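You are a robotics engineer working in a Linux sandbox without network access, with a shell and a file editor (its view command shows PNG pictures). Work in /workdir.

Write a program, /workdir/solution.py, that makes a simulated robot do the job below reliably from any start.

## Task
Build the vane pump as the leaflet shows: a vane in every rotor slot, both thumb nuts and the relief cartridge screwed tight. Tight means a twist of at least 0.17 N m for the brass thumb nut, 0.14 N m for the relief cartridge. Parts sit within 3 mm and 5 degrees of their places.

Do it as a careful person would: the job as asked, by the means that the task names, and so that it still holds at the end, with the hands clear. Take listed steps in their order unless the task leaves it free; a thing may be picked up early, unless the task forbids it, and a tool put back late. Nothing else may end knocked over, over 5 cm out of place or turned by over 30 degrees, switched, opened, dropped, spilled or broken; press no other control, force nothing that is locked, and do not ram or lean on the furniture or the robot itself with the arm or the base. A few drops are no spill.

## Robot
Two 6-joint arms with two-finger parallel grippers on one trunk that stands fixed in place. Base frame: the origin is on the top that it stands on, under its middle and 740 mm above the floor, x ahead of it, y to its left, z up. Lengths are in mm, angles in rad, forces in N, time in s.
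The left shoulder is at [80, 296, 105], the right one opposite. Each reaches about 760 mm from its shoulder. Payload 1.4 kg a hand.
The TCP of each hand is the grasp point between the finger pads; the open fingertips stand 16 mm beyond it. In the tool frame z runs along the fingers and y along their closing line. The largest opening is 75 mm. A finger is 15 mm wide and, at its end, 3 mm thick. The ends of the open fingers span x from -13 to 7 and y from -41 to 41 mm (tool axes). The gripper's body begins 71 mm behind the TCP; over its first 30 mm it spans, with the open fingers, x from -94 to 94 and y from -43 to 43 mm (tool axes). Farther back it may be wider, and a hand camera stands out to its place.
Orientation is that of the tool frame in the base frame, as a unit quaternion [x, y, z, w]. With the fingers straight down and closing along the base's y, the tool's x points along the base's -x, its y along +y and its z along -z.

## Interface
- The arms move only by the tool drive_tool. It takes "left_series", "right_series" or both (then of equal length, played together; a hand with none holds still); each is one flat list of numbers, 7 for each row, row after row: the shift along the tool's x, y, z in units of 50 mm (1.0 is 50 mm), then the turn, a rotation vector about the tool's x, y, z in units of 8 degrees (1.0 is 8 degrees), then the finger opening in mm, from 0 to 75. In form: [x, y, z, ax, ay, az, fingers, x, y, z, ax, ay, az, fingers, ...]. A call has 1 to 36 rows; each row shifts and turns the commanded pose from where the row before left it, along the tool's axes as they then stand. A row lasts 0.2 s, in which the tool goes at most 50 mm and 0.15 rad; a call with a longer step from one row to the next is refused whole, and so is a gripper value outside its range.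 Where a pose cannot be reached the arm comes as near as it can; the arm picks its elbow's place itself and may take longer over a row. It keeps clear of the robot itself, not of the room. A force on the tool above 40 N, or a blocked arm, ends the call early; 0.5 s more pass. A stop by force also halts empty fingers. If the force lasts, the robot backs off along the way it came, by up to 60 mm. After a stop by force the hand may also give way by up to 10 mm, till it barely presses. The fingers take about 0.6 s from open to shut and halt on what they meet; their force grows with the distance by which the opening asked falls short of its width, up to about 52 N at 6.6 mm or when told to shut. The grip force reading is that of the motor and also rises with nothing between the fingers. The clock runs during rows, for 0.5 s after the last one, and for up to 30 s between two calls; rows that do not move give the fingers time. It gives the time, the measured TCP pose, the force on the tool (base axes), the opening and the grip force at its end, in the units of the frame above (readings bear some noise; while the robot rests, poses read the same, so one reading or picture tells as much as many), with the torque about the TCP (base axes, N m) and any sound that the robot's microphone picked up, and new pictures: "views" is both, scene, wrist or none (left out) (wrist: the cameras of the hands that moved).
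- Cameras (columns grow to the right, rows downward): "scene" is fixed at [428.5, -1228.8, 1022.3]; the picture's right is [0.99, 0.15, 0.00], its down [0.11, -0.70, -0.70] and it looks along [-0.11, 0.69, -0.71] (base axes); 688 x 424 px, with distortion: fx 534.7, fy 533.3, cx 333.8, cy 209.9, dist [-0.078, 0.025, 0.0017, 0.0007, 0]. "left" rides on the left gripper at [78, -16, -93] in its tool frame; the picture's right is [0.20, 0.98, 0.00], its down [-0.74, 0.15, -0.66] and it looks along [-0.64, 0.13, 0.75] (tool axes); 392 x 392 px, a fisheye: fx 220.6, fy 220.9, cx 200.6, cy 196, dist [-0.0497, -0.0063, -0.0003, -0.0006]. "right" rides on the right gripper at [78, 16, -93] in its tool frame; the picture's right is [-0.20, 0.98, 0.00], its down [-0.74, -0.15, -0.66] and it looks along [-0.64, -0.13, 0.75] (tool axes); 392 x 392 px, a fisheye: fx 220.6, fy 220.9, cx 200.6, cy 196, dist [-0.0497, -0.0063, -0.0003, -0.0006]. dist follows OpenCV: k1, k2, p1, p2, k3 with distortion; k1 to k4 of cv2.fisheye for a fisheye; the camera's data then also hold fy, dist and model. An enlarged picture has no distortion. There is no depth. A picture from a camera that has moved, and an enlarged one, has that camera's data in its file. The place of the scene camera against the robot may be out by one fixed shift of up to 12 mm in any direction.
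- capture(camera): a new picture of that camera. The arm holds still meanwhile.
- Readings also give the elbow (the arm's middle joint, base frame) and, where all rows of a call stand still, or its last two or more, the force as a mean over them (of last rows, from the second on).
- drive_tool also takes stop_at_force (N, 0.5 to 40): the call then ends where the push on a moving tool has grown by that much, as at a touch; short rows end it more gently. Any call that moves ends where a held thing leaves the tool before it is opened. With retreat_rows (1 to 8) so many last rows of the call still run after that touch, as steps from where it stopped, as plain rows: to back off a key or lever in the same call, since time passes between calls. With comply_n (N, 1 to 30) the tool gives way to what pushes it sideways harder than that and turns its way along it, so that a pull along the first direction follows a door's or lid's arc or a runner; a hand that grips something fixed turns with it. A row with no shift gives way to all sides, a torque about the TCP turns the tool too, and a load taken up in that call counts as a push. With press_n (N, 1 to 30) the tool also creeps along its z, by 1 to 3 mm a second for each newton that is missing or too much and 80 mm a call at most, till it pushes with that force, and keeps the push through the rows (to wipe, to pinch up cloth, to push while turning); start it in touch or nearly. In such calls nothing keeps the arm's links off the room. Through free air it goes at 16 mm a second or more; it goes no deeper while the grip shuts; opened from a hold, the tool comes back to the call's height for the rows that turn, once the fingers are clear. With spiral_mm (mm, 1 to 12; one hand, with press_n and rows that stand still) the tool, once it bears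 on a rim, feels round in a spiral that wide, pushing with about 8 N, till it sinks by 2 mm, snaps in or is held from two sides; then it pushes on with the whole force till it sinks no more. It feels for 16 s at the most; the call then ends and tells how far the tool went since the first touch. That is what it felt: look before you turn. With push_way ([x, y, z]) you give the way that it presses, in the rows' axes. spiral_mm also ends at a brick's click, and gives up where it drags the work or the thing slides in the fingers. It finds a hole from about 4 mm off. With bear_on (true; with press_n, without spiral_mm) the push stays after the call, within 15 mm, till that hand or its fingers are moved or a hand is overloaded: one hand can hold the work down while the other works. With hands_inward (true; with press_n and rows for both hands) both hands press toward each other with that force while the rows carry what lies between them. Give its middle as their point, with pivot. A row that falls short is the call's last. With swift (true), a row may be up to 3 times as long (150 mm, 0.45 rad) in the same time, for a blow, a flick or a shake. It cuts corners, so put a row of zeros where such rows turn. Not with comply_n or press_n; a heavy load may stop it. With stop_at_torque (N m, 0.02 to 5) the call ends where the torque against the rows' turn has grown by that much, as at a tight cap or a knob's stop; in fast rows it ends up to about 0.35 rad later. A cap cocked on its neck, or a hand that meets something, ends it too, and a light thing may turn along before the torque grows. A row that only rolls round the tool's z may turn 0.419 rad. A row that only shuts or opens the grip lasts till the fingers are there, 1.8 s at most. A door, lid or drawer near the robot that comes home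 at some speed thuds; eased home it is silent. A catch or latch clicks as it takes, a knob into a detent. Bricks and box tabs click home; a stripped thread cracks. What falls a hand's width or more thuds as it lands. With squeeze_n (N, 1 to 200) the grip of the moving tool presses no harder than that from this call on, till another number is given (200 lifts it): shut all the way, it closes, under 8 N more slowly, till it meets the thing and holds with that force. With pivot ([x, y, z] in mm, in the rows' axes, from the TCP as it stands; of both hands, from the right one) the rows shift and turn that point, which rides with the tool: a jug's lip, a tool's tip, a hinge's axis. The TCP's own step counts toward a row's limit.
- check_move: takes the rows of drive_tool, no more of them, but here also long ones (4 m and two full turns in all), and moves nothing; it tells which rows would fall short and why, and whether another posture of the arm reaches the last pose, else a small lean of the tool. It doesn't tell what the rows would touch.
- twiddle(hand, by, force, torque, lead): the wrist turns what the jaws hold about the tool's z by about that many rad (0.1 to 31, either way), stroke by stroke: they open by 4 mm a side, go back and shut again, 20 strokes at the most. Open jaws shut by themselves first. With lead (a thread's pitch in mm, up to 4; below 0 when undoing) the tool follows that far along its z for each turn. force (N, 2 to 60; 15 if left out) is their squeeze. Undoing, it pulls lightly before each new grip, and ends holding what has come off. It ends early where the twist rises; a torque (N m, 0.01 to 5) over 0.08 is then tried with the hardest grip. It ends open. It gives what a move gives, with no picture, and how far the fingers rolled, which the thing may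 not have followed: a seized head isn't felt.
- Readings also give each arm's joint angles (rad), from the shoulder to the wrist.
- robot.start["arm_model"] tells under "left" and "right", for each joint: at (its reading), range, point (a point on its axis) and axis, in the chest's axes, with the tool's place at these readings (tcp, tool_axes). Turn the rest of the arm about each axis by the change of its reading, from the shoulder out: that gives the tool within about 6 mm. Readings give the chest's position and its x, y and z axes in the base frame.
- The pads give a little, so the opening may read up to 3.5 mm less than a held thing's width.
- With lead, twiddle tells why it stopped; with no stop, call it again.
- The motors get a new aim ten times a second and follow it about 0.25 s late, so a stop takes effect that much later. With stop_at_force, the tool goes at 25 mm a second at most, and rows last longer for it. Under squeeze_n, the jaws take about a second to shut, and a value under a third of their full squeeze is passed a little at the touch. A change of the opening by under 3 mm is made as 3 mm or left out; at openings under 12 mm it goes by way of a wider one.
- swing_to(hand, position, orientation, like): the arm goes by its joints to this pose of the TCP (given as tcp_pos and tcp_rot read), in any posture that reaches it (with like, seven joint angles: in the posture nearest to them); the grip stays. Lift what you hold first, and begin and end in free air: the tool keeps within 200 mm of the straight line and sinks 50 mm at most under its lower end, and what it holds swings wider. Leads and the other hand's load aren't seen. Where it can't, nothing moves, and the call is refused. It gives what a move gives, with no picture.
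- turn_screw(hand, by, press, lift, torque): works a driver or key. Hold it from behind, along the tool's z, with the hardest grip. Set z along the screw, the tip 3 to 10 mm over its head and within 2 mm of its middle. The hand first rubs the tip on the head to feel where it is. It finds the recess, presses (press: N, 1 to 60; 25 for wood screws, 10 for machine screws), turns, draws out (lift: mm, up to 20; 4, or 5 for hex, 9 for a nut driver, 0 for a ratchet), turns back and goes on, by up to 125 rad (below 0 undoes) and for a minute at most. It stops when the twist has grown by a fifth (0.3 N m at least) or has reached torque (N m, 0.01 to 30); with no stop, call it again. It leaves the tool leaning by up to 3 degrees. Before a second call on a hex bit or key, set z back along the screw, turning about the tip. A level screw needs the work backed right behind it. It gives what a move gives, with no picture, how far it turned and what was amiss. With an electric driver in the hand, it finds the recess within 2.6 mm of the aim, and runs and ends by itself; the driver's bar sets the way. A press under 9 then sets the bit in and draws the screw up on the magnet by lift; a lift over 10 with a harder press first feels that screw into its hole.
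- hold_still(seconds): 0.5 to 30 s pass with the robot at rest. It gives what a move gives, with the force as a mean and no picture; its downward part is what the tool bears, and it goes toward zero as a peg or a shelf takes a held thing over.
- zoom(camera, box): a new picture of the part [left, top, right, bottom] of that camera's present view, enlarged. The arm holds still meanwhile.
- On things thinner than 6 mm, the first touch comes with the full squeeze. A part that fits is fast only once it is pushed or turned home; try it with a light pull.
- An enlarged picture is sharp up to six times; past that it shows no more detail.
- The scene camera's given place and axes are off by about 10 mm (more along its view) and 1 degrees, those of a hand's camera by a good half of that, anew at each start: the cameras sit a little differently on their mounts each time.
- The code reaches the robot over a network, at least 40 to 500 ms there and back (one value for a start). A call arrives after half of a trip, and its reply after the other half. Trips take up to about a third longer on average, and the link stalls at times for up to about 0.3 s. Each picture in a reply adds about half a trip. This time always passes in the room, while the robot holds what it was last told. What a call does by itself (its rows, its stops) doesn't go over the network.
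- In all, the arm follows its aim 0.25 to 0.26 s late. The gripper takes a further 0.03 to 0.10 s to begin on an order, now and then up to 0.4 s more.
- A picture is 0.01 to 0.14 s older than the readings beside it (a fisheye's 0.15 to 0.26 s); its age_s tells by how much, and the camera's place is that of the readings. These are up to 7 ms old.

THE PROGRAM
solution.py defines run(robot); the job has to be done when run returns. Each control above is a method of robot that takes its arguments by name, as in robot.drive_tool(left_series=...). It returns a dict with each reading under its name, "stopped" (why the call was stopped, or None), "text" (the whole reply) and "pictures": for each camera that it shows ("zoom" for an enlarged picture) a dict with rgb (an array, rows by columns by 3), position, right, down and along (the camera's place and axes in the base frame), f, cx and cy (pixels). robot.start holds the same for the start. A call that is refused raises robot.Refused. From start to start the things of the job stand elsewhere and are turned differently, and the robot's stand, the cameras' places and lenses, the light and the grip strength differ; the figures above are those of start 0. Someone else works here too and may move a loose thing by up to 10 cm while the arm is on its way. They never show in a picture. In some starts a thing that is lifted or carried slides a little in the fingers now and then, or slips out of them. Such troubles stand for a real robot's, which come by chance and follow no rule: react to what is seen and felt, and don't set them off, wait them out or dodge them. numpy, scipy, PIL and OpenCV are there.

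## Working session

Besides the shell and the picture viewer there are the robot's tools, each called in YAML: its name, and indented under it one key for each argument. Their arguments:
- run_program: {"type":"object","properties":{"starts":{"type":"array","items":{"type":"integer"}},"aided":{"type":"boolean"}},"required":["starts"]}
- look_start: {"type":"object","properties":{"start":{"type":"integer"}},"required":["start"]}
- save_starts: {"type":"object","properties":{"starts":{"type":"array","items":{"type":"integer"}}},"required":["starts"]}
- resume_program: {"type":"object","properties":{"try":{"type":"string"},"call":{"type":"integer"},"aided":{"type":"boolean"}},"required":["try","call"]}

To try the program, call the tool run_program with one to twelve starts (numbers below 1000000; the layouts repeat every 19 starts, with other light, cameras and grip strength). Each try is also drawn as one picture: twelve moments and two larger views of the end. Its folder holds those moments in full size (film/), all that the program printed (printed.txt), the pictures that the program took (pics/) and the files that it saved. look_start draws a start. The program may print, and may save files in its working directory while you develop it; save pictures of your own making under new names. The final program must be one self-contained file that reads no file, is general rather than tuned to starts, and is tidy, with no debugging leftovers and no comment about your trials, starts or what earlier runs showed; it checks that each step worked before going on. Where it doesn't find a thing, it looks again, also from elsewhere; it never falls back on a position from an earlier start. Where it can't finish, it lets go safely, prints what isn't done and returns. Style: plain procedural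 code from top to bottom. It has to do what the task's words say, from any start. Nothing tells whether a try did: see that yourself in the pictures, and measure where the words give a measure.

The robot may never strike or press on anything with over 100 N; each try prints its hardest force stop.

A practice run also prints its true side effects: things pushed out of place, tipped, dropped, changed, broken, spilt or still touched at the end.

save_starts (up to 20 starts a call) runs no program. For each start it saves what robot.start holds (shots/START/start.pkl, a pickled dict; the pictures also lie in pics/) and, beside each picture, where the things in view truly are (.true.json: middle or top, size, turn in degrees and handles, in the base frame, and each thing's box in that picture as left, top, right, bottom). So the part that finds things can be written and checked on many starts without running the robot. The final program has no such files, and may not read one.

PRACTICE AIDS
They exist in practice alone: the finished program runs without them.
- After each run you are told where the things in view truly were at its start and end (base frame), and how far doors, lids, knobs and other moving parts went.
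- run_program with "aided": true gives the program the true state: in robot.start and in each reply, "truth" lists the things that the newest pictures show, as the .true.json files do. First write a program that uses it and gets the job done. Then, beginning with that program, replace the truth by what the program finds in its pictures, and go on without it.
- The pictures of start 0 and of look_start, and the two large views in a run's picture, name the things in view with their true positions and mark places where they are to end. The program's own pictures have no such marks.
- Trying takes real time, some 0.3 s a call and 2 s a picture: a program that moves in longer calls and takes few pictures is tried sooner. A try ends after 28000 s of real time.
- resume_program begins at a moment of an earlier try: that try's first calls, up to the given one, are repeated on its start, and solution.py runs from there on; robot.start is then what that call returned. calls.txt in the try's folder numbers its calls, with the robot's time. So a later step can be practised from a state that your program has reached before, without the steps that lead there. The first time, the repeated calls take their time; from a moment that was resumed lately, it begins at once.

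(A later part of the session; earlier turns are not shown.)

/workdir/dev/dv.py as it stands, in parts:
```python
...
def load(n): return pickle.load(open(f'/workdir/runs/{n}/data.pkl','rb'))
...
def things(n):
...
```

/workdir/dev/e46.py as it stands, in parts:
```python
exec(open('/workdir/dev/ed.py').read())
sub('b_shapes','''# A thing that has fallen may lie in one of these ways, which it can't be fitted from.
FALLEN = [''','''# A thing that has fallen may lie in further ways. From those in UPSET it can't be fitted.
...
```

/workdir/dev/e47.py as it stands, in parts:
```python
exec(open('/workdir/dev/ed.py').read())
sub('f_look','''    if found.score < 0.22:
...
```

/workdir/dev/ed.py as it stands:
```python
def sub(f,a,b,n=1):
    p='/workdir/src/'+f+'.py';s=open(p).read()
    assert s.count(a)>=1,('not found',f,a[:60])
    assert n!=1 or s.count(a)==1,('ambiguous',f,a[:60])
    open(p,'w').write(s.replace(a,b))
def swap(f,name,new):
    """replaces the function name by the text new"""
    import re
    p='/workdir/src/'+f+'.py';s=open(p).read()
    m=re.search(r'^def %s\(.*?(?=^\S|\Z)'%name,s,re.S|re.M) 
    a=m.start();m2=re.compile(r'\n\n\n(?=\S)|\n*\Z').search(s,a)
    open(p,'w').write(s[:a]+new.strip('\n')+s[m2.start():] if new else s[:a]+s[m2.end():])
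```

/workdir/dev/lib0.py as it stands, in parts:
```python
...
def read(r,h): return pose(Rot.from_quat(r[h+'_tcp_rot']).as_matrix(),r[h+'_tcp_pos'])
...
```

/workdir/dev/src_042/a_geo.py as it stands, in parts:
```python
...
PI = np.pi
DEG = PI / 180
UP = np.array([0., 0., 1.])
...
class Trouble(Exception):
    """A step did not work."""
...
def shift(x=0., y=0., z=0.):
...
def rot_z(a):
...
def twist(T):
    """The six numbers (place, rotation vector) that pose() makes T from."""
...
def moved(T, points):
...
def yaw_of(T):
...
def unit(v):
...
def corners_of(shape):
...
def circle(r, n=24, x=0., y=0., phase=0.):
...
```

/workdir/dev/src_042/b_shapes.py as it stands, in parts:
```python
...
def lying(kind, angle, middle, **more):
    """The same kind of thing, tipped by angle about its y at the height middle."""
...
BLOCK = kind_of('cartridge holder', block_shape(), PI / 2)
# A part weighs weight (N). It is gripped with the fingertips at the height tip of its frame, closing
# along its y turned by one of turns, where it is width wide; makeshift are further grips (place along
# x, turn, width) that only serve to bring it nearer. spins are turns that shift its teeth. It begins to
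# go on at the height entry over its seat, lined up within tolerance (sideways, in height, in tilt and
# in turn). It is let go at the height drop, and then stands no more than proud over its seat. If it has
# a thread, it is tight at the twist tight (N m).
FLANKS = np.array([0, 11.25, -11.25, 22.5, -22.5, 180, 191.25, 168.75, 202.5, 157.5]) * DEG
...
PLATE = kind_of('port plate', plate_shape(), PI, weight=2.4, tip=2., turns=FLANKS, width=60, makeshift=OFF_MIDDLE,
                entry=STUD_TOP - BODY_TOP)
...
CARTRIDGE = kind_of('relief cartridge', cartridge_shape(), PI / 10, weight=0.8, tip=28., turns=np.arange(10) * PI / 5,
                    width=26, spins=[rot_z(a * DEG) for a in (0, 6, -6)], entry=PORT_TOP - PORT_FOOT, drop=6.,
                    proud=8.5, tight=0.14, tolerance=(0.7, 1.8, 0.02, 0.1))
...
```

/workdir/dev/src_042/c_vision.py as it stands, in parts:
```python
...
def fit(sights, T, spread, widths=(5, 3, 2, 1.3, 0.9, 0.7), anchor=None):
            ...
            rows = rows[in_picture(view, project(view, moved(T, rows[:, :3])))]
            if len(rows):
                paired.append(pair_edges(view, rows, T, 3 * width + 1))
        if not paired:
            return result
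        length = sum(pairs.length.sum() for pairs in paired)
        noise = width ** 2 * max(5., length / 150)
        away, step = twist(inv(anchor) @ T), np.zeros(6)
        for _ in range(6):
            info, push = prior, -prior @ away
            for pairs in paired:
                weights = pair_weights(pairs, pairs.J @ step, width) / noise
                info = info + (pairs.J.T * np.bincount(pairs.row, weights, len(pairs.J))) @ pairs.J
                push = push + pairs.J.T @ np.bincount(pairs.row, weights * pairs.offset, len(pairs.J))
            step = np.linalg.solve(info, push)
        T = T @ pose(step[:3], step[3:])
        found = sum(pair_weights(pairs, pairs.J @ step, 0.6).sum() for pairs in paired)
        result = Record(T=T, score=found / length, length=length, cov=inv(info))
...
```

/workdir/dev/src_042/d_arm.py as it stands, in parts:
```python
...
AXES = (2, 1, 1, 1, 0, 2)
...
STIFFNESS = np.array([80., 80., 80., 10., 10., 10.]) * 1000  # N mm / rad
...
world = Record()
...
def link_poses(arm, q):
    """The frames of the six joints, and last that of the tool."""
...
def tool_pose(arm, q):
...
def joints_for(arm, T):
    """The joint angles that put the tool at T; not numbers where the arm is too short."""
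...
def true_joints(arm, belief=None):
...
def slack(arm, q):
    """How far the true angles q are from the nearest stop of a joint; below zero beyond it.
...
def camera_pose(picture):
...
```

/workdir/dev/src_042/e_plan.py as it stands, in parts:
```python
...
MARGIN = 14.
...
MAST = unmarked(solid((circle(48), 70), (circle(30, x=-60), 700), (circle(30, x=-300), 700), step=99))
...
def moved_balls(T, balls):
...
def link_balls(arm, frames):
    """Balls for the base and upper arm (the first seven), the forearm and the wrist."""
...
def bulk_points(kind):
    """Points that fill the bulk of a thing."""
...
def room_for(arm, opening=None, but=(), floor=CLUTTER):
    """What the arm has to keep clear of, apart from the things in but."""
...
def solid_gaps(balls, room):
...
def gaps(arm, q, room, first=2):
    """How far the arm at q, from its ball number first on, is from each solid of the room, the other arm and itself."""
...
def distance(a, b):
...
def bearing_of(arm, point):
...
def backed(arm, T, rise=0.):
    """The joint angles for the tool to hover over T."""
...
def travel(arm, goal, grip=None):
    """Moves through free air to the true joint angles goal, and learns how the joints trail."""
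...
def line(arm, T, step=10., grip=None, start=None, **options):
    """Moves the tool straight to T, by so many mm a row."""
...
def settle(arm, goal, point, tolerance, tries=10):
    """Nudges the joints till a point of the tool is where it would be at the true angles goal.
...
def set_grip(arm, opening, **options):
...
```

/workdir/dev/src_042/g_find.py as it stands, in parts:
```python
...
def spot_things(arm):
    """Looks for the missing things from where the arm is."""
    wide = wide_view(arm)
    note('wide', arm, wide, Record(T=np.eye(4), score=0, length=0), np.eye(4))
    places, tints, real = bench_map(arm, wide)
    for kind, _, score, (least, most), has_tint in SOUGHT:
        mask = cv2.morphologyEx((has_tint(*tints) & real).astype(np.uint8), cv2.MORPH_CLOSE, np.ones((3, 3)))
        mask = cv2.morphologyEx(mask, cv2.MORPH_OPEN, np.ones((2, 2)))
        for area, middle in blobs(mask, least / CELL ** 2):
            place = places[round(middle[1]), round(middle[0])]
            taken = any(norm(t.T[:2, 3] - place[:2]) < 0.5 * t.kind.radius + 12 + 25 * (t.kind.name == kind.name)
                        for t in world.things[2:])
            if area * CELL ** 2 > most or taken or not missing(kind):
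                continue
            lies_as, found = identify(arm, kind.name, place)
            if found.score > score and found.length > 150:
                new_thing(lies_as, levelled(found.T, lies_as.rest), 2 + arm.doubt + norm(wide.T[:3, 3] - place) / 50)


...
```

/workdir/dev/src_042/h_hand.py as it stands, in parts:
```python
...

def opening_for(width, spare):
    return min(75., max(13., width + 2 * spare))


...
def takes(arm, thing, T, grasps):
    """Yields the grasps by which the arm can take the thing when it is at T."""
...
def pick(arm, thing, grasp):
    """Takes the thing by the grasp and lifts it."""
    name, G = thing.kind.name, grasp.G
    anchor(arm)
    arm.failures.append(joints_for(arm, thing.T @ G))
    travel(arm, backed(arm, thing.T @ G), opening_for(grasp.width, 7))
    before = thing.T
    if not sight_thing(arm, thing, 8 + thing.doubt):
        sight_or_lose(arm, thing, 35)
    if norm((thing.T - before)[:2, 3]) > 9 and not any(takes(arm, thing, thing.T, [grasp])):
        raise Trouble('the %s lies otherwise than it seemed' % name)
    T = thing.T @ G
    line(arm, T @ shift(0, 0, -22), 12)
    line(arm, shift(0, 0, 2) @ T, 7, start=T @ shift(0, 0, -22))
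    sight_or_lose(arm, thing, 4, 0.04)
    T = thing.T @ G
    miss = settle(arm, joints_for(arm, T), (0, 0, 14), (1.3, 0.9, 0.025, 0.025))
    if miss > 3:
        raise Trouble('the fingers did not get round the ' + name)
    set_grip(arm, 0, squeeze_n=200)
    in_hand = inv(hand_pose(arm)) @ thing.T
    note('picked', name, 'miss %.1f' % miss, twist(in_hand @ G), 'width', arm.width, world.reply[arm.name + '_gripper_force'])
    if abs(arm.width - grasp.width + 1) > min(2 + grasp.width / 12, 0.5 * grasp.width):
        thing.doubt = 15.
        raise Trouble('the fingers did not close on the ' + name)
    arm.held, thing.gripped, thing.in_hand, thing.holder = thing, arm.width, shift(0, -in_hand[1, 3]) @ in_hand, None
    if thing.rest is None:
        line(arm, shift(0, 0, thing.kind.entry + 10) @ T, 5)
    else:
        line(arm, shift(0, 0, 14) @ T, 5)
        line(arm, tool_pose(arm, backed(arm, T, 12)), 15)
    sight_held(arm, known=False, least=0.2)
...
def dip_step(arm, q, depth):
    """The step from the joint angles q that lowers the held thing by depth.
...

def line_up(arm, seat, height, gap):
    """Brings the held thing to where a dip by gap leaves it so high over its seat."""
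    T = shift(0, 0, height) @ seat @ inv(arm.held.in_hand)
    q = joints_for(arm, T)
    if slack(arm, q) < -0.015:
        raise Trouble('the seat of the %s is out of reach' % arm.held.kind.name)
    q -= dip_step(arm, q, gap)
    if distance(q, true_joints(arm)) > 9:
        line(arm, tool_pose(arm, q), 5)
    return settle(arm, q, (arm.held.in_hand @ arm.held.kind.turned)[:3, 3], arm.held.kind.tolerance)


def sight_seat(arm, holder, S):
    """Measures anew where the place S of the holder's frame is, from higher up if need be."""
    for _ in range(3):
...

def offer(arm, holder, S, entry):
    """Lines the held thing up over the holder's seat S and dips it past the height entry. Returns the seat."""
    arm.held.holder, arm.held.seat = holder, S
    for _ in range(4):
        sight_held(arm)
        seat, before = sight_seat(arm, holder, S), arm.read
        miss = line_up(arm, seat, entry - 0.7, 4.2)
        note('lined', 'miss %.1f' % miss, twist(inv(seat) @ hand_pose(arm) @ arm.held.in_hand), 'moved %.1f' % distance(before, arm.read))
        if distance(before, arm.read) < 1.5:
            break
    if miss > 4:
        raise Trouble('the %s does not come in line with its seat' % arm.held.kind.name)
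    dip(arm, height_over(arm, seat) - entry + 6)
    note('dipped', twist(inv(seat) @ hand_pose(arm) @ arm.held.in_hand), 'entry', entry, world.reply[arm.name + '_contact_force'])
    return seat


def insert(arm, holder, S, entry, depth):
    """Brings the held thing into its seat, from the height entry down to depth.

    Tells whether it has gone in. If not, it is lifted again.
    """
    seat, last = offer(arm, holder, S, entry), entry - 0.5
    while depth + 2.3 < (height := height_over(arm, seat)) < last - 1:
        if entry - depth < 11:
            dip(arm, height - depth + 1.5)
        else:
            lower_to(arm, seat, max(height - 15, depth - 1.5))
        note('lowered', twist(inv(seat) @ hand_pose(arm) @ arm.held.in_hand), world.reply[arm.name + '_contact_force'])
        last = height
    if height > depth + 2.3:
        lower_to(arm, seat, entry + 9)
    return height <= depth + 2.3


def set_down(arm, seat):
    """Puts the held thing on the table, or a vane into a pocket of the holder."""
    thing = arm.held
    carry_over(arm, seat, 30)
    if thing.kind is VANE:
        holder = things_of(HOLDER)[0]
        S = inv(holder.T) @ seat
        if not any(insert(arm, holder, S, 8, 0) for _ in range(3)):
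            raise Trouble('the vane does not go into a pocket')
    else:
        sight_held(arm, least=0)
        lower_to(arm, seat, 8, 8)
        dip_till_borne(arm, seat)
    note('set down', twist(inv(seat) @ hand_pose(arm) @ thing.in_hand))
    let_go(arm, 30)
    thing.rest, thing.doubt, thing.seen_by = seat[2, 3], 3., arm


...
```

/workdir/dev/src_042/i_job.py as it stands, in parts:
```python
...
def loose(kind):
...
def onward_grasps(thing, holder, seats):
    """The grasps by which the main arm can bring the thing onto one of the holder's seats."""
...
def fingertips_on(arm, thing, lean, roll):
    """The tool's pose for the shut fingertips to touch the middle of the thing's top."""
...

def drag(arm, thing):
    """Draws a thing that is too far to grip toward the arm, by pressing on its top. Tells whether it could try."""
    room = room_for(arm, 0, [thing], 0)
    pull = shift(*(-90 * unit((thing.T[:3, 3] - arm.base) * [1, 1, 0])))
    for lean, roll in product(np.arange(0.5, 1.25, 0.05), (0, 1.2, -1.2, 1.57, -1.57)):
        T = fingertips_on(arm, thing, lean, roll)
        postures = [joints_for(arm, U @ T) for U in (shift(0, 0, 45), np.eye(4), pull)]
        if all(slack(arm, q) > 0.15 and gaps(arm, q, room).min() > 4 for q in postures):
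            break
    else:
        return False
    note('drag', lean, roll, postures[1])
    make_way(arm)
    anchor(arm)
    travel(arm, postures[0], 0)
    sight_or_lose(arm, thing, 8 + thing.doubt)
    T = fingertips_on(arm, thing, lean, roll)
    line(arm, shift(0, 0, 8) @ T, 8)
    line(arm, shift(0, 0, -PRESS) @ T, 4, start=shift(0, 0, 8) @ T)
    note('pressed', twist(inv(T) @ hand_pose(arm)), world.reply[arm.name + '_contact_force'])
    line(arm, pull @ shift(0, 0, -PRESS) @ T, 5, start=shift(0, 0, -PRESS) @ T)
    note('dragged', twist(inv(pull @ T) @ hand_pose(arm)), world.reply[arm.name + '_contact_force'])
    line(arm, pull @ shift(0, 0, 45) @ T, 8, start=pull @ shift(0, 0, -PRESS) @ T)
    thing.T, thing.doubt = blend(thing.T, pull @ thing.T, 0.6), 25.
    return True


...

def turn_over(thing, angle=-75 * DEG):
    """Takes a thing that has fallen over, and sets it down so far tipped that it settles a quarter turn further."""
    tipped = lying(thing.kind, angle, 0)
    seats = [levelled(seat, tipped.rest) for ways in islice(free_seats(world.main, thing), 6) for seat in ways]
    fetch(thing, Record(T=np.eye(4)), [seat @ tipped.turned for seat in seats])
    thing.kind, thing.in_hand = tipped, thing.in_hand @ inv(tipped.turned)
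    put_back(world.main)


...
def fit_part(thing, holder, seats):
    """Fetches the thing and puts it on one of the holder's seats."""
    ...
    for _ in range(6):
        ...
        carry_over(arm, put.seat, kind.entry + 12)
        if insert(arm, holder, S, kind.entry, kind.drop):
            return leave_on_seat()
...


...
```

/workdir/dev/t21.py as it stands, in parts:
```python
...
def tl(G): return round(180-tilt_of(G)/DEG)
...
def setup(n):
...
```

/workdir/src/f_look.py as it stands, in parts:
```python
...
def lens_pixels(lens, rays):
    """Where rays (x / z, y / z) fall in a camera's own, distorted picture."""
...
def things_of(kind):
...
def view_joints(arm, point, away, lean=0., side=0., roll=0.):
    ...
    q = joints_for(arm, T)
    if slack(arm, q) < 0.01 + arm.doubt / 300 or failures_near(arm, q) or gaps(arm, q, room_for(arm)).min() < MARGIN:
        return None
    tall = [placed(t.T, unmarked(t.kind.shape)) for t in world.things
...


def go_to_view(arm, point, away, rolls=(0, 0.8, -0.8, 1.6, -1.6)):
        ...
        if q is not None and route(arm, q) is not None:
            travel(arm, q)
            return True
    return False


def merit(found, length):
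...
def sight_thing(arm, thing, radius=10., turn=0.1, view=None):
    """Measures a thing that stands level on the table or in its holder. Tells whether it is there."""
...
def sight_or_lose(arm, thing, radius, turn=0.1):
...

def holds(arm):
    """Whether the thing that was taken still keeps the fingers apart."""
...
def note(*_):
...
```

```bash
cd /workdir; sed -n 1,60p dev/t21.py; cat > dev/t51.py <<'P'
__name__='x'
exec(open('/workdir/dev/t21.py').read())
setup(10);arm=world.main
print(arm.name,arm.base,arm.foot)
for q in ([1.693,-0.331,2.317,1.156,0.019,0.654],[1.682,-0.346,2.185,1.307,0.019,0.649],[1.698,-0.308,2.325,1.1,0.039,0.649],[1.7,-0.28,2.46,0.96,0.01,0.65]):
    q=np.array(q);room=room_for(arm,74,[],0)
    g=gaps(arm,q,room,5);print(g[[0,1,2,3,-2,-1]].round(1))
    fr=link_poses(arm,q);links=link_balls(arm,fr);hand=moved_balls(fr[6],room.hand)
    D=norm(hand[:,None,:3]-links[:6,:3],axis=2)-hand[:,3:]-links[:6,3];i,j=np.unravel_index(D.argmin(),D.shape);print(room.hand[i],hand[i].round(),links[j].round())
thing=loose(PLATE)[0];print(thing.T[:3,3],yaw_of(thing.T))
onward=onward_grasps(thing,world.pump,[shift(0,0,44)@rot_z(a) for a in (0,PI)])
for t in takes(arm,thing,thing.T,onward): print(round(t.price,2),tl(t.G),joints_for(arm,thing.T@t.G).round(2), gaps(arm,backed(arm,thing.T@t.G),room,5)[[1,2,3,-1]].round())
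# compliance direction
for q in ([-0.51,0.36,2.17,1.22,0.8,-0.8],[-0.06,0.46,2.,1.24,0.84,-0.87],[-0.,-0.37,2.63,-0.04,0.32,0.23],[-1.08,0.47,1.84,1.12,0.76,-1.16]):
    fr=link_poses(arm,np.array(q));T=fr[6];tip=T[:3,3]+T[:3,2]*10-33*UP
    J=np.array([np.cross(F[:3,k],tip-F[:3,3]) for F,k in zip(fr,AXES)]).T
    d=J@(J.T@UP/STIFFNESS);back=-unit(T[:3,2]*[1,1,0]);print('up %.2f back %.2f side %.2f'%(d[2],d@back,d@np.cross(back,UP)))
P
python dev/t51.py
```

```text
exec(open('/workdir/dev/dv.py').read())
exec(open('/workdir/dev/truth.py').read())
PL=pickle.load(open('/workdir/dev/pl.pkl','rb'))
PL[7]=(pose((322,-180,0),(0,0,-45*DEG)),pose((523,-108,0),(0,0,-36*DEG)))
PL[16]=PL[11]
FITS=pickle.load(open('/workdir/dev/fits.pkl','rb'))
def tl(G): return round(180-tilt_of(G)/DEG)
KN={k.name:k for k,*_ in SOUGHT}
def setup(n):
    st=pickle.load(open(f'/workdir/shots/{n}/start.pkl','rb'))
    world.robot=Record(check_move=lambda **k:{'text':'every row is in reach'});world.things=[];world.belief=np.zeros(21);world.arms=[new_arm('left',1,st),new_arm('right',-1,st)];take_reading(st)
    b=np.r_[0,0,0,USUAL_ERRORS,USUAL_ERRORS]
    for k,x in FITS.items():
        if int(k.split('start')[1])%19==n: b[(slice(3,12) if n in (11,16) else slice(12,21))]=x[3:12]
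    believe(b,np.eye(21))
    for a in world.arms: a.read=a.aim=tucked(a.side*.5);a.play*=0
    P=levelled(PL[n][0]);world.pump=new_thing(PUMP,P,0);world.leaflet=new_thing(LEAFLET,levelled(PL[n][1]),10)
    world.main,world.helper=sorted(world.arms,key=lambda a:norm(a.base-P[:3,3]))
    for name,x,y,yaw in true_list(n):
        if name=='vane': continue
        k=KN[name];T=pose((x,y,k.rest),(0,0,yaw*DEG))
        if k is LYING_CARTRIDGE: T=T@rot_z(PI)@shift(12)
        t=new_thing(k,T,1)
        if k is HOLDER:
            for S in IN_POCKET:
                v=new_thing(VANE,T@S,0);v.holder,v.seat=t,S
def go(thing,holder,seats,out):
    arm=world.main
    seats=[S@inv(thing.kind.turned) for S in seats]
    onward=onward_grasps(thing,holder,seats)
    c=next(takes(arm,thing,thing.T,onward),None);nm=thing.kind.name.split()[-1][:4]
    if c is None:
        for ms in (False,True):
            r=min(filter(None,[plan_relay(m,thing,onward,ms) for m in world.arms]),key=lambda p:p.price,default=None)
            if r: break
        if r is None: out.append(nm+':NONE%s'%thing.T[:2,3]);thing.fitted=True;return
        c=next(takes(arm,thing,r.put.seat,onward))
        out.append('%s:%s%s%d>%d'%(nm,r.mover.name[0].upper(),'*w%d*'%r.put.width if ms else '',tl(r.put.G),tl(c.G)))
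    else: out.append('%s:%d'%(nm if thing.kind is not VANE else 'v',tl(c.G)))
    S=inv(holder.T)@c.seat@thing.kind.turned
    thing.kind=thing.kind.upright or thing.kind
    thing.T=holder.T@S;thing.fitted=True;thing.doubt=0;thing.holder=holder;thing.seat=S
    if thing.kind.tight:
        try: out[-1]+='(%.1f)'%np.ptp(stroke_yaws(arm,thing))
        except Trouble: out[-1]+='(NOROOM)'
if __name__=='__main__':
  for n in ([int(a) for a in sys.argv[1:]] or sorted(PL)):
    setup(n);t0=time.time();out=[];pump=world.pump
    for k,h in ((PLATE,BODY_TOP),(ROTOR,PLATE_TOP),(RING,PLATE_TOP)):
        go(loose(k)[0],pump,[shift(0,0,h)@rot_z(a) for a in np.arange(0,6,k.period)],out)
    rotor=things_of(ROTOR)[0]
    while loose(VANE):
        vanes=loose(VANE);slots=[[S,S@rot_z(PI)] for S in IN_SLOT if not any(v.holder is rotor and norm((v.seat-S)[:2,3])<5 for v in fitted(VANE))]
        onward=[onward_grasps(vanes[0],rotor,s) for s in slots]
        best=[[next(takes(world.main,v,v.T,g),None) for g in onward] for v in vanes]
        prices=np.array([[t.price if t else 99 for t in row] for row in best])
        i,j=min(zip(*linear_sum_assignment(prices)),key=lambda p:prices[p])
        go(vanes[i],rotor,slots[j],out)
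    go(loose(COVER)[0],pump,[shift(0,0,RING_TOP)@rot_z(a) for a in (0,PI)],out)
    for x,t in zip((-40,40),loose(NUT)): go(t,pump,[shift(x,0,COVER_TOP)@rot_z(a*PI/6) for a in range(12)],out)
right [  71.07 -297.68  100.86] [  60. -300.  105.]
[ 49.   16.  262.7  39.3 237.   27.6]
[ 76.53  15.75 -93.67  24.  ] [ 121. -214.  159.   24.] [  61. -297.  155.   46.]
[ 84.6  18.5 280.4  61.6 235.2  34.9]
[ 76.53  15.75 -93.67  24.  ] [ 121. -215.  195.   24.] [  61. -298.  154.   46.]
[ 41.8   7.1 253.2  44.6 233.3  30. ]
[ 76.53  15.75 -93.67  24.  ] [ 117. -206.  149.   24.] [  57. -280.  105.   46.]
[  6.4  15.7 241.8  18.5 243.8  17.3]
[ 76.53  15.75 -93.67  24.  ] [ 120. -214.  116.   24.] [  57. -280.  105.   46.]
[  75. -147.    0.] -0.7853981633974483
0.15 0 [ 1.72 -0.26  2.47  0.93  0.    0.64] [ 13. 260.  39.  27.]
0.38 0 [ 1.76 -0.29  2.49  0.94  0.    0.8 ] [  5. 266.  35.  30.]
0.61 0 [ 1.79 -0.32  2.51  0.95  0.    0.96] [  7. 275.  33.  24.]
0.68 0 [ 1.25 -0.47  2.59  1.01 -0.   -1.64] [ 31. 300.  32.  13.]
1.17 10 [ 1.6  -0.43  2.55  0.89  0.12  0.75] [ 34. 281.  34.  22.]
1.4 10 [ 1.61 -0.43  2.55  0.92  0.14  0.94] [ 25. 283.  31.  17.]
1.64 10 [ 1.61 -0.43  2.55  0.95  0.16  1.13] [ 22. 289.  30.  17.]
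1.64 10 [ 1.03 -0.43  2.62  0.98  0.17 -1.42] [ 47. 305.  29.  13.]
1.71 10 [ 1.47 -0.43  2.55  1.07 -0.17 -1.87] [ 21. 295.  36.  17.]
1.89 20 [ 1.43 -0.58  2.63  0.88  0.28  0.89] [ 58. 300.  28.   7.]
2.13 20 [ 1.42 -0.53  2.6   0.92  0.32  1.11] [ 48. 300.  26.   8.]
2.31 20 [ 0.84 -0.33  2.62  0.97  0.33 -1.21] [ 68. 309.  23.  14.]
2.37 20 [ 1.41 -0.49  2.58  0.97  0.34  1.33] [ 40. 302.  26.  13.]
2.96 28 [ 1.23 -0.48  2.59  1.    0.49  1.51] [ 58. 308.  23.  13.]
3.48 35 [ 1.08 -0.43  2.59  1.05  0.61  1.7 ] [ 74. 311.  20.  13.]
3.85 40 [ 0.97 -0.37  2.59  1.09  0.68  1.84] [ 59. 293.   8.  21.]
3.91 44 [ 0.87 -0.46  2.66  1.05  0.76  1.73] [ 76. 302.   4.  20.]
up 3.40 back -1.61 side -0.29
up 3.59 back -1.50 side -0.50
up 6.02 back -5.22 side -1.60
up 3.77 back -1.76 side -0.75
```

```bash
cd /workdir; ls runs/043_start162/film shots/10/pics 2>/dev/null | head -40; cat > dev/t52.py <<'P'
__name__='x'
exec(open('/workdir/dev/t21.py').read())
from PIL import Image
ims=[]
for n in (10,2):
    st=pickle.load(open(f'/workdir/shots/{n}/start.pkl','rb'));L=st['pictures']['scene'];C=camera_pose(L)
    rgb=cv2.resize(np.array(L['rgb'])[...,:3],None,fx=4,fy=4,interpolation=cv2.INTER_CUBIC).copy()
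    P=np.r_[corners_of(MAST),np.c_[circle(64),np.full(24,140)]];d=moved(inv(C),P);uv=lens_pixels(L,d[:,:2]/d[:,2:])*4+1.5
    for k,(u,v) in enumerate(uv): cv2.circle(rgb,(int(u),int(v)),2,(255,0,255) if k<len(uv)-24 else (255,255,0),-1)
    d=moved(inv(C),[[0,0,120]]);u,v=(lens_pixels(L,d[:,:2]/d[:,2:])[0]*4).astype(int)
    u=max(u,400);v=max(v,400)
    ims.append(rgb[v-400:v+400,u-400:u+400])
Image.fromarray(np.hstack(ims)).save('/workdir/v/a.png')
P
python dev/t52.py
```

```text
runs/043_start162/film:
00_0s.png
01_62s.png
02_117s.png
03_211s.png
04_328s.png
05_509s.png
06_703s.png
07_919s.png
08_1140s.png
09_1406s.png
10_1728s.png
11_2112s.png

shots/10/pics:
000_left.json
000_left.png
000_left.true.json
000_right.json
000_right.png
000_right.true.json
000_scene.json
000_scene.png
000_scene.true.jsonTraceback (most recent call last):
  File "/workdir/dev/t52.py", line 13, in <module>
    Image.fromarray(np.hstack(ims)).save('/workdir/v/a.png')
                    ~~~~~~~~~^^^^^
    return _nx.concatenate(arrs, 1, dtype=dtype, casting=casting)
           ~~~~~~~~~~~~~~~^^^^^^^^^^^^^^^^^^^^^^^^^^^^^^^^^^^^^^^
ValueError: all the input array dimensions except for the concatenation axis must match exactly, but along dimension 0, the array at index 0 has size 697 and the array at index 1 has size 740
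```

View /workdir/v/a.png

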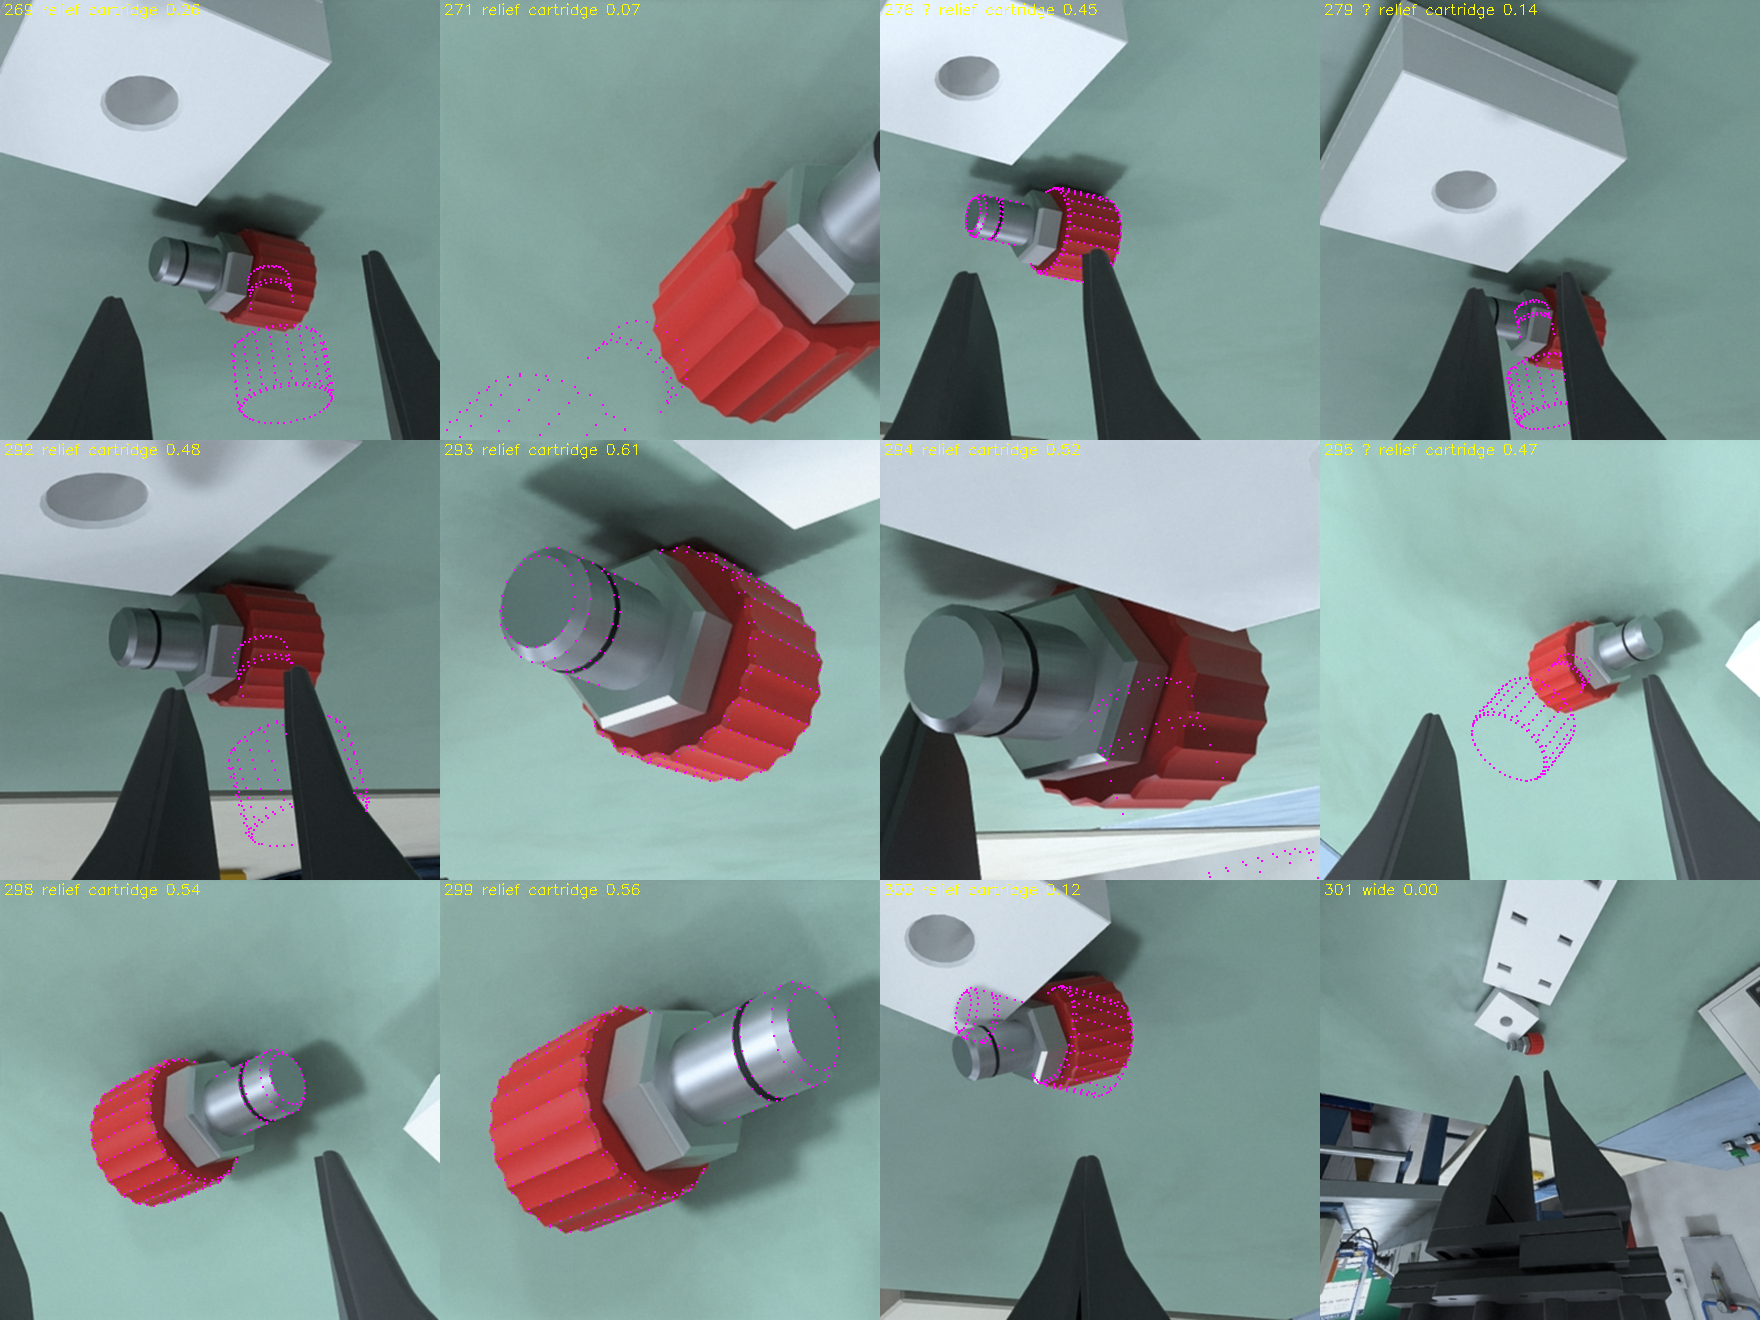

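```bash
cd /workdir; sed -i 's/ims.append(rgb\[v-400:v+400,u-400:u+400\])/ims.append(np.pad(rgb,((0,400),(0,400),(0,0)))[v-400:v+400,u-400:u+400])/' dev/t52.py; python dev/t52.py
```

```text
(no output)
```

View /workdir/v/a.png

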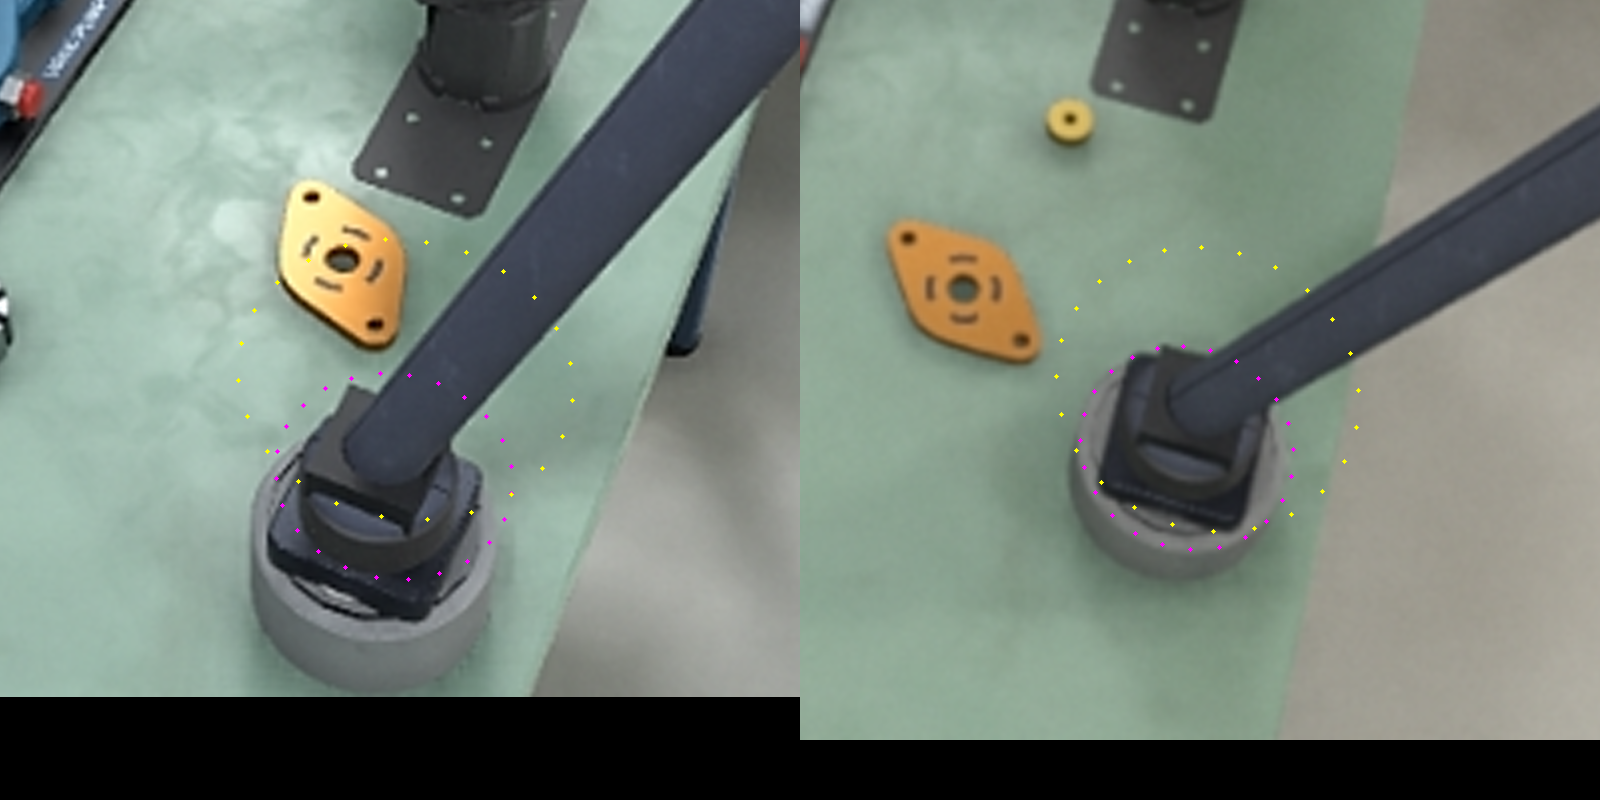

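```bash
cd /workdir; cat dev/build.py; cat > /tmp/e1.py <<'P'
exec(open('/workdir/dev/ed.py').read())
sub('b_shapes','''makeshift are further grips (place along
# x, turn, width) that only serve to bring it nearer. spins are turns that shift its teeth. It begins to
# go on at the height entry over its seat, lined up within tolerance (sideways, in height, in tilt and
# in turn). It is let go at the height drop, and then stands no more than proud over its seat. If it has
# a thread, it is tight at the twist tight (N m).''','''makeshift are further grips (pose in its
# frame, width) that only serve to move it on the bench. spins are turns that shift its teeth. It begins
# to go on at the height entry over its seat, lined up within tolerance (sideways, in height, in tilt and
# in turn). It is let go at the height drop, and then stands no more than proud over its seat. If it has
# a thread, it is tight at the twist tight (N m).''')
sub('f_look','gaps(arm, q, room_for(arm)).min() < MARGIN:\n        return None','gaps(arm, q, room_for(arm, 75)).min() < MARGIN:\n        return None')
sub('f_look','''            travel(arm, q)
            return True
    return False
''','''            travel(arm, q)
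            set_grip(arm, 75)
            return True
    return False
''')
sub('f_look','''def holds(arm):''','''def sight_below(arm, thing):
    """Measures a thing that the hand hovers over, looking farther round if it is not in its place."""
    if not sight_thing(arm, thing, 8 + thing.doubt):
        sight_or_lose(arm, thing, 35)


def holds(arm):''')
sub('g_find','''                        for t in world.things[2:])''','''                        for t in (things_of(kind) if kind.name in world.last_seen else world.things[2:]))''')
sub('h_hand','''    if not sight_thing(arm, thing, 8 + thing.doubt):
        sight_or_lose(arm, thing, 35)
''','''    sight_below(arm, thing)
''')
sub('h_hand','''    miss = settle(arm, joints_for(arm, T), (0, 0, 14), (1.3, 0.9, 0.025, 0.025))
    if miss > 3:''','''    if settle(arm, joints_for(arm, T), (0, 0, 14), (1.3, 0.9, 0.025, 0.025)) > 3:''')
sub('h_hand',"name, 'miss %.1f' % miss, twist(in_hand @ G)","name, twist(in_hand @ G)")
sub('h_hand','''    if abs(arm.width - grasp.width + 1) > min(2 + grasp.width / 12, 0.5 * grasp.width):
''','''    width = np.clip(arm.width + 1, min(thing.kind.width, grasp.width), grasp.width)  # a thing gripped askew may turn in line
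    if abs(arm.width + 1 - width) > min(2 + width / 12, 0.5 * width):
''')
swap('h_hand','line_up','''def line_up(arm, seat, height, gap):
    """Brings the held thing to where a dip by gap leaves it so high over its seat.

    A leaning hand aims a little short, as its soft wrist lets the thing slide forward from a rim, but not back.
    """
    T = shift(0, 0, height) @ seat @ inv(arm.held.in_hand)
    q = joints_for(arm, shift(*-0.7 * T[:2, 2]) @ T)
    if slack(arm, q) < -0.015:
        raise Trouble('the seat of the %s is out of reach' % arm.held.kind.name)
    q -= dip_step(arm, q, gap)
    if distance(q, true_joints(arm)) > 9:
        line(arm, tool_pose(arm, q), 5)
    return settle(arm, q, (arm.held.in_hand @ arm.held.kind.turned)[:3, 3], arm.held.kind.tolerance)
''')
sub('h_hand','''def offer(arm, holder, S, entry):
    """Lines the held thing up over the holder's seat S and dips it past the height entry. Returns the seat."""''','''def offer(arm, holder, S, entry, aside=(0, 0)):
    """Lines the held thing up over the holder's seat S, so far aside, and dips it past the height entry. Returns the seat."""''')
sub('h_hand','line_up(arm, seat, entry - 0.7, 4.2)','line_up(arm, shift(*aside) @ seat, entry - 0.7, 4.2)')
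sub('h_hand','def insert(arm, holder, S, entry, depth):','def insert(arm, holder, S, entry, depth, aside):')
sub('h_hand','offer(arm, holder, S, entry), entry - 0.5','offer(arm, holder, S, entry, aside), entry - 0.5')
sub('h_hand','any(insert(arm, holder, S, 8, 0) for _ in range(3))','any(insert(arm, holder, S, 8, 0, aside) for aside in ASIDES[1:])')
sub('h_hand','''def opening_for(width, spare):''','''ASIDES = [(0, 0), (0, 0), *circle(0.7, 4)]  # how far beside its seat a thing is offered at each try


def opening_for(width, spare):''')
sub('i_job','''    for _ in range(6):
        put = next''','''    for aside in ASIDES:
        put = next''')
sub('i_job','insert(arm, holder, S, kind.entry, kind.drop)','insert(arm, holder, S, kind.entry, kind.drop, aside)')
sub('i_job','''def drag(arm, thing):''','''def free_pulls(arm, thing, room):
    """Yields the shifts that slide the thing toward the arm and past all else, the straightest first."""
    body = np.pad(moved(thing.T, bulk_points(thing.kind)), ((0, 0), (0, 1)))
    for turn in np.array([0, 20, -20, 40, -40, 60, -60, 75, -75]) * DEG:
        way = -90 * rot_z(bearing_of(arm, thing.T[:3, 3]) + turn)[:, 0]
        free = [solid_gaps(body + share * way, room)[1:].min() for share in np.linspace(0, 1, 9)]
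        if min(free) > min(free[0] - 1, 12):
            yield shift(*way[:3])


def drag(arm, thing):''')
sub('i_job','''    pull = shift(*(-90 * unit((thing.T[:3, 3] - arm.base) * [1, 1, 0])))
    for lean, roll in product(np.arange(0.5, 1.25, 0.05), (0, 1.2, -1.2, 1.57, -1.57)):''','''    for pull, lean, roll in product(free_pulls(arm, thing, room), np.arange(0.5, 1.25, 0.05), (0, 1.2, -1.2, 1.57, -1.57)):''')
sub('i_job',"note('drag', lean, roll, postures[1])","note('drag', pull[:2, 3], lean, roll, postures[1])")
sub('i_job','''    sight_or_lose(arm, thing, 8 + thing.doubt)
''','''    sight_below(arm, thing)
''')
sub('i_job','def turn_over(thing, angle=-75 * DEG):','def turn_over(thing):')
sub('i_job','lying(thing.kind, angle, 0)','lying(thing.kind, -75 * DEG, 0)')
P
python /tmp/e1.py; diff -r src dev/src_042 | grep -c '^<'
cat > dev/t53.py <<'P'
__name__='x'
exec(open('/workdir/dev/t21.py').read())
setup(8);arm=world.main
c=loose(CARTRIDGE)[0];print(c.T[:3,3],yaw_of(c.T),things_of(BLOCK)[0].T[:3,3])
for t in world.things:
    if t.holder is not None: t.fitted=True;t.T=shift(0,0,-500)
for d in (1,8,15):
    things_of(BLOCK)[0].doubt=d
    room=room_for(arm,0,[c],0)
    for pull in free_pulls(arm,c,room):
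        ok=None
        for lean,roll in product(np.arange(0.5, 1.25, 0.05), (0, 1.2, -1.2, 1.57, -1.57)):
            T = fingertips_on(arm, c, lean, roll)
            postures = [joints_for(arm, U @ T) for U in (shift(0, 0, 45), np.eye(4), pull)]
            if all(slack(arm, q) > 0.15 and gaps(arm, q, room).min() > 4 for q in postures): ok=(lean,roll);break
        print(d,pull[:2,3],ok)
P
python dev/t53.py
```

```text
"""Builds the self-contained program from src/."""
import glob,re,ast,sys
src=''.join(open(f).read() for f in sorted(glob.glob('/workdir/src/*.py')))
src=re.sub(r'\n\ndef note\(\*_\):\n    pass\n','',src)
tree=ast.parse(src);drop=set()
for n in ast.walk(tree):
    if isinstance(n,ast.Expr) and isinstance(n.value,ast.Call) and getattr(n.value.func,'id','')=='note':
        drop|=set(range(n.lineno,n.end_lineno+1))
out=''.join(l for i,l in enumerate(src.splitlines(True),1) if i not in drop)
out=re.sub(r'\n{4,}','\n\n\n',out)
ast.parse(out)
assert 'note(' not in out
open(sys.argv[1] if len(sys.argv)>1 else '/workdir/dev/final.py','w').write(out)
print(len(out.splitlines()),'lines; longest',max(map(len,out.splitlines())))
48
[ 714.18 -319.22   13.  ] 0.8203047484373349 [ 629. -325.    0.]
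1 [-46.75 -76.9 ] (np.float64(0.6500000000000001), 1.57)
1 [-43.23  78.94] (np.float64(0.6500000000000001), 1.57)
1 [-25.25 -86.38] (np.float64(0.6500000000000001), 1.57)
1 [-21.32  87.44] (np.float64(0.6500000000000001), 1.57)
8 [-46.75 -76.9 ] (np.float64(0.6500000000000001), 1.57)
8 [-25.25 -86.38] (np.float64(0.6500000000000001), 1.57)
15 [-46.75 -76.9 ] (np.float64(0.6500000000000001), 1.57)
15 [-25.25 -86.38] (np.float64(0.6500000000000001), 1.57)
```

```bash
cd /workdir; for d in runs/0[2-4]*_start*; do [ -f $d/log.txt ] && awk -v d=$d '/ picked /{p=$3" "$4; t=$1} /STEP/{s=$4" "$5} /left the tool|slipped out/{ if ($2=="TROUBLE") print d, $1, p, "after", $1-t}' $d/log.txt; done; grep -l "not on its seat" runs/0[3-4]*/log.txt
```

```text
runs/024_start50 137.3 port plate after 5
runs/029_start60 2487.9 relief cartridge after 9.7
runs/029_start61 175.1 port plate after 5.1
runs/029_start61 257.5 port plate after 13.8
runs/029_start61 423.1 cam ring after 4.7
runs/029_start67 285.9 rotor miss after 4.8
runs/031_start58 161.9 port plate after 8.5
runs/033_start102 119.8 port plate after 8.6
runs/033_start110 1193.7 thumb nut after 8.7
runs/038_start135 394.7 cam ring after 6.9
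runs/043_start152 219.1 cam ring after 8.2
runs/043_start153 268.4 rotor miss after 6.1
runs/043_start153 1010.2 cover miss after 5.8
runs/043_start155 936.6 thumb nut after 5.8
runs/043_start161 1315.1 thumb nut after 5.2
```

look_start:
  start: 6

```text
clock: 0.0
left_tcp_pos: [397.7, 293.9, 116.5]
left_tcp_rot: [-0.002, 1.0, -0.006, -0.005]
left_contact_force: [-0.1, 0.5, -0.2]
left_ft_torque: [-0.03, -0.01, 0.02]
left_width: 75.1
left_gripper_force: 0.1
left_joint angles: [0.01, 0.44, 0.0, 1.323, 1.391, 1.559, 0.014]
left_elbow: [191.9, 299.0, 343.9]
right_tcp_pos: [388.2, -219.4, 123.4]
right_tcp_rot: [-0.005, 1.0, 0.004, -0.009]
right_contact_force: [-0.2, -0.8, 0.9]
right_ft_torque: [-0.01, -0.02, 0.02]
right_width: 75.1
right_gripper_force: 0.0
right_joint angles: [0.209, 0.443, 0.0, 1.292, 1.422, 1.56, 0.201]
right_elbow: [189.8, -272.0, 343.9]
chest position: [0.1, -0.1, 105.1]
chest axes: [[1.0, 0.0, 0.0], [0.0, 1.0, 0.0], [0.0, 0.0, 1.0]]
pictures: runs/044_start6/pics/000_scene.png, runs/044_start6/pics/000_right.png, runs/044_start6/pics/000_left.png
```

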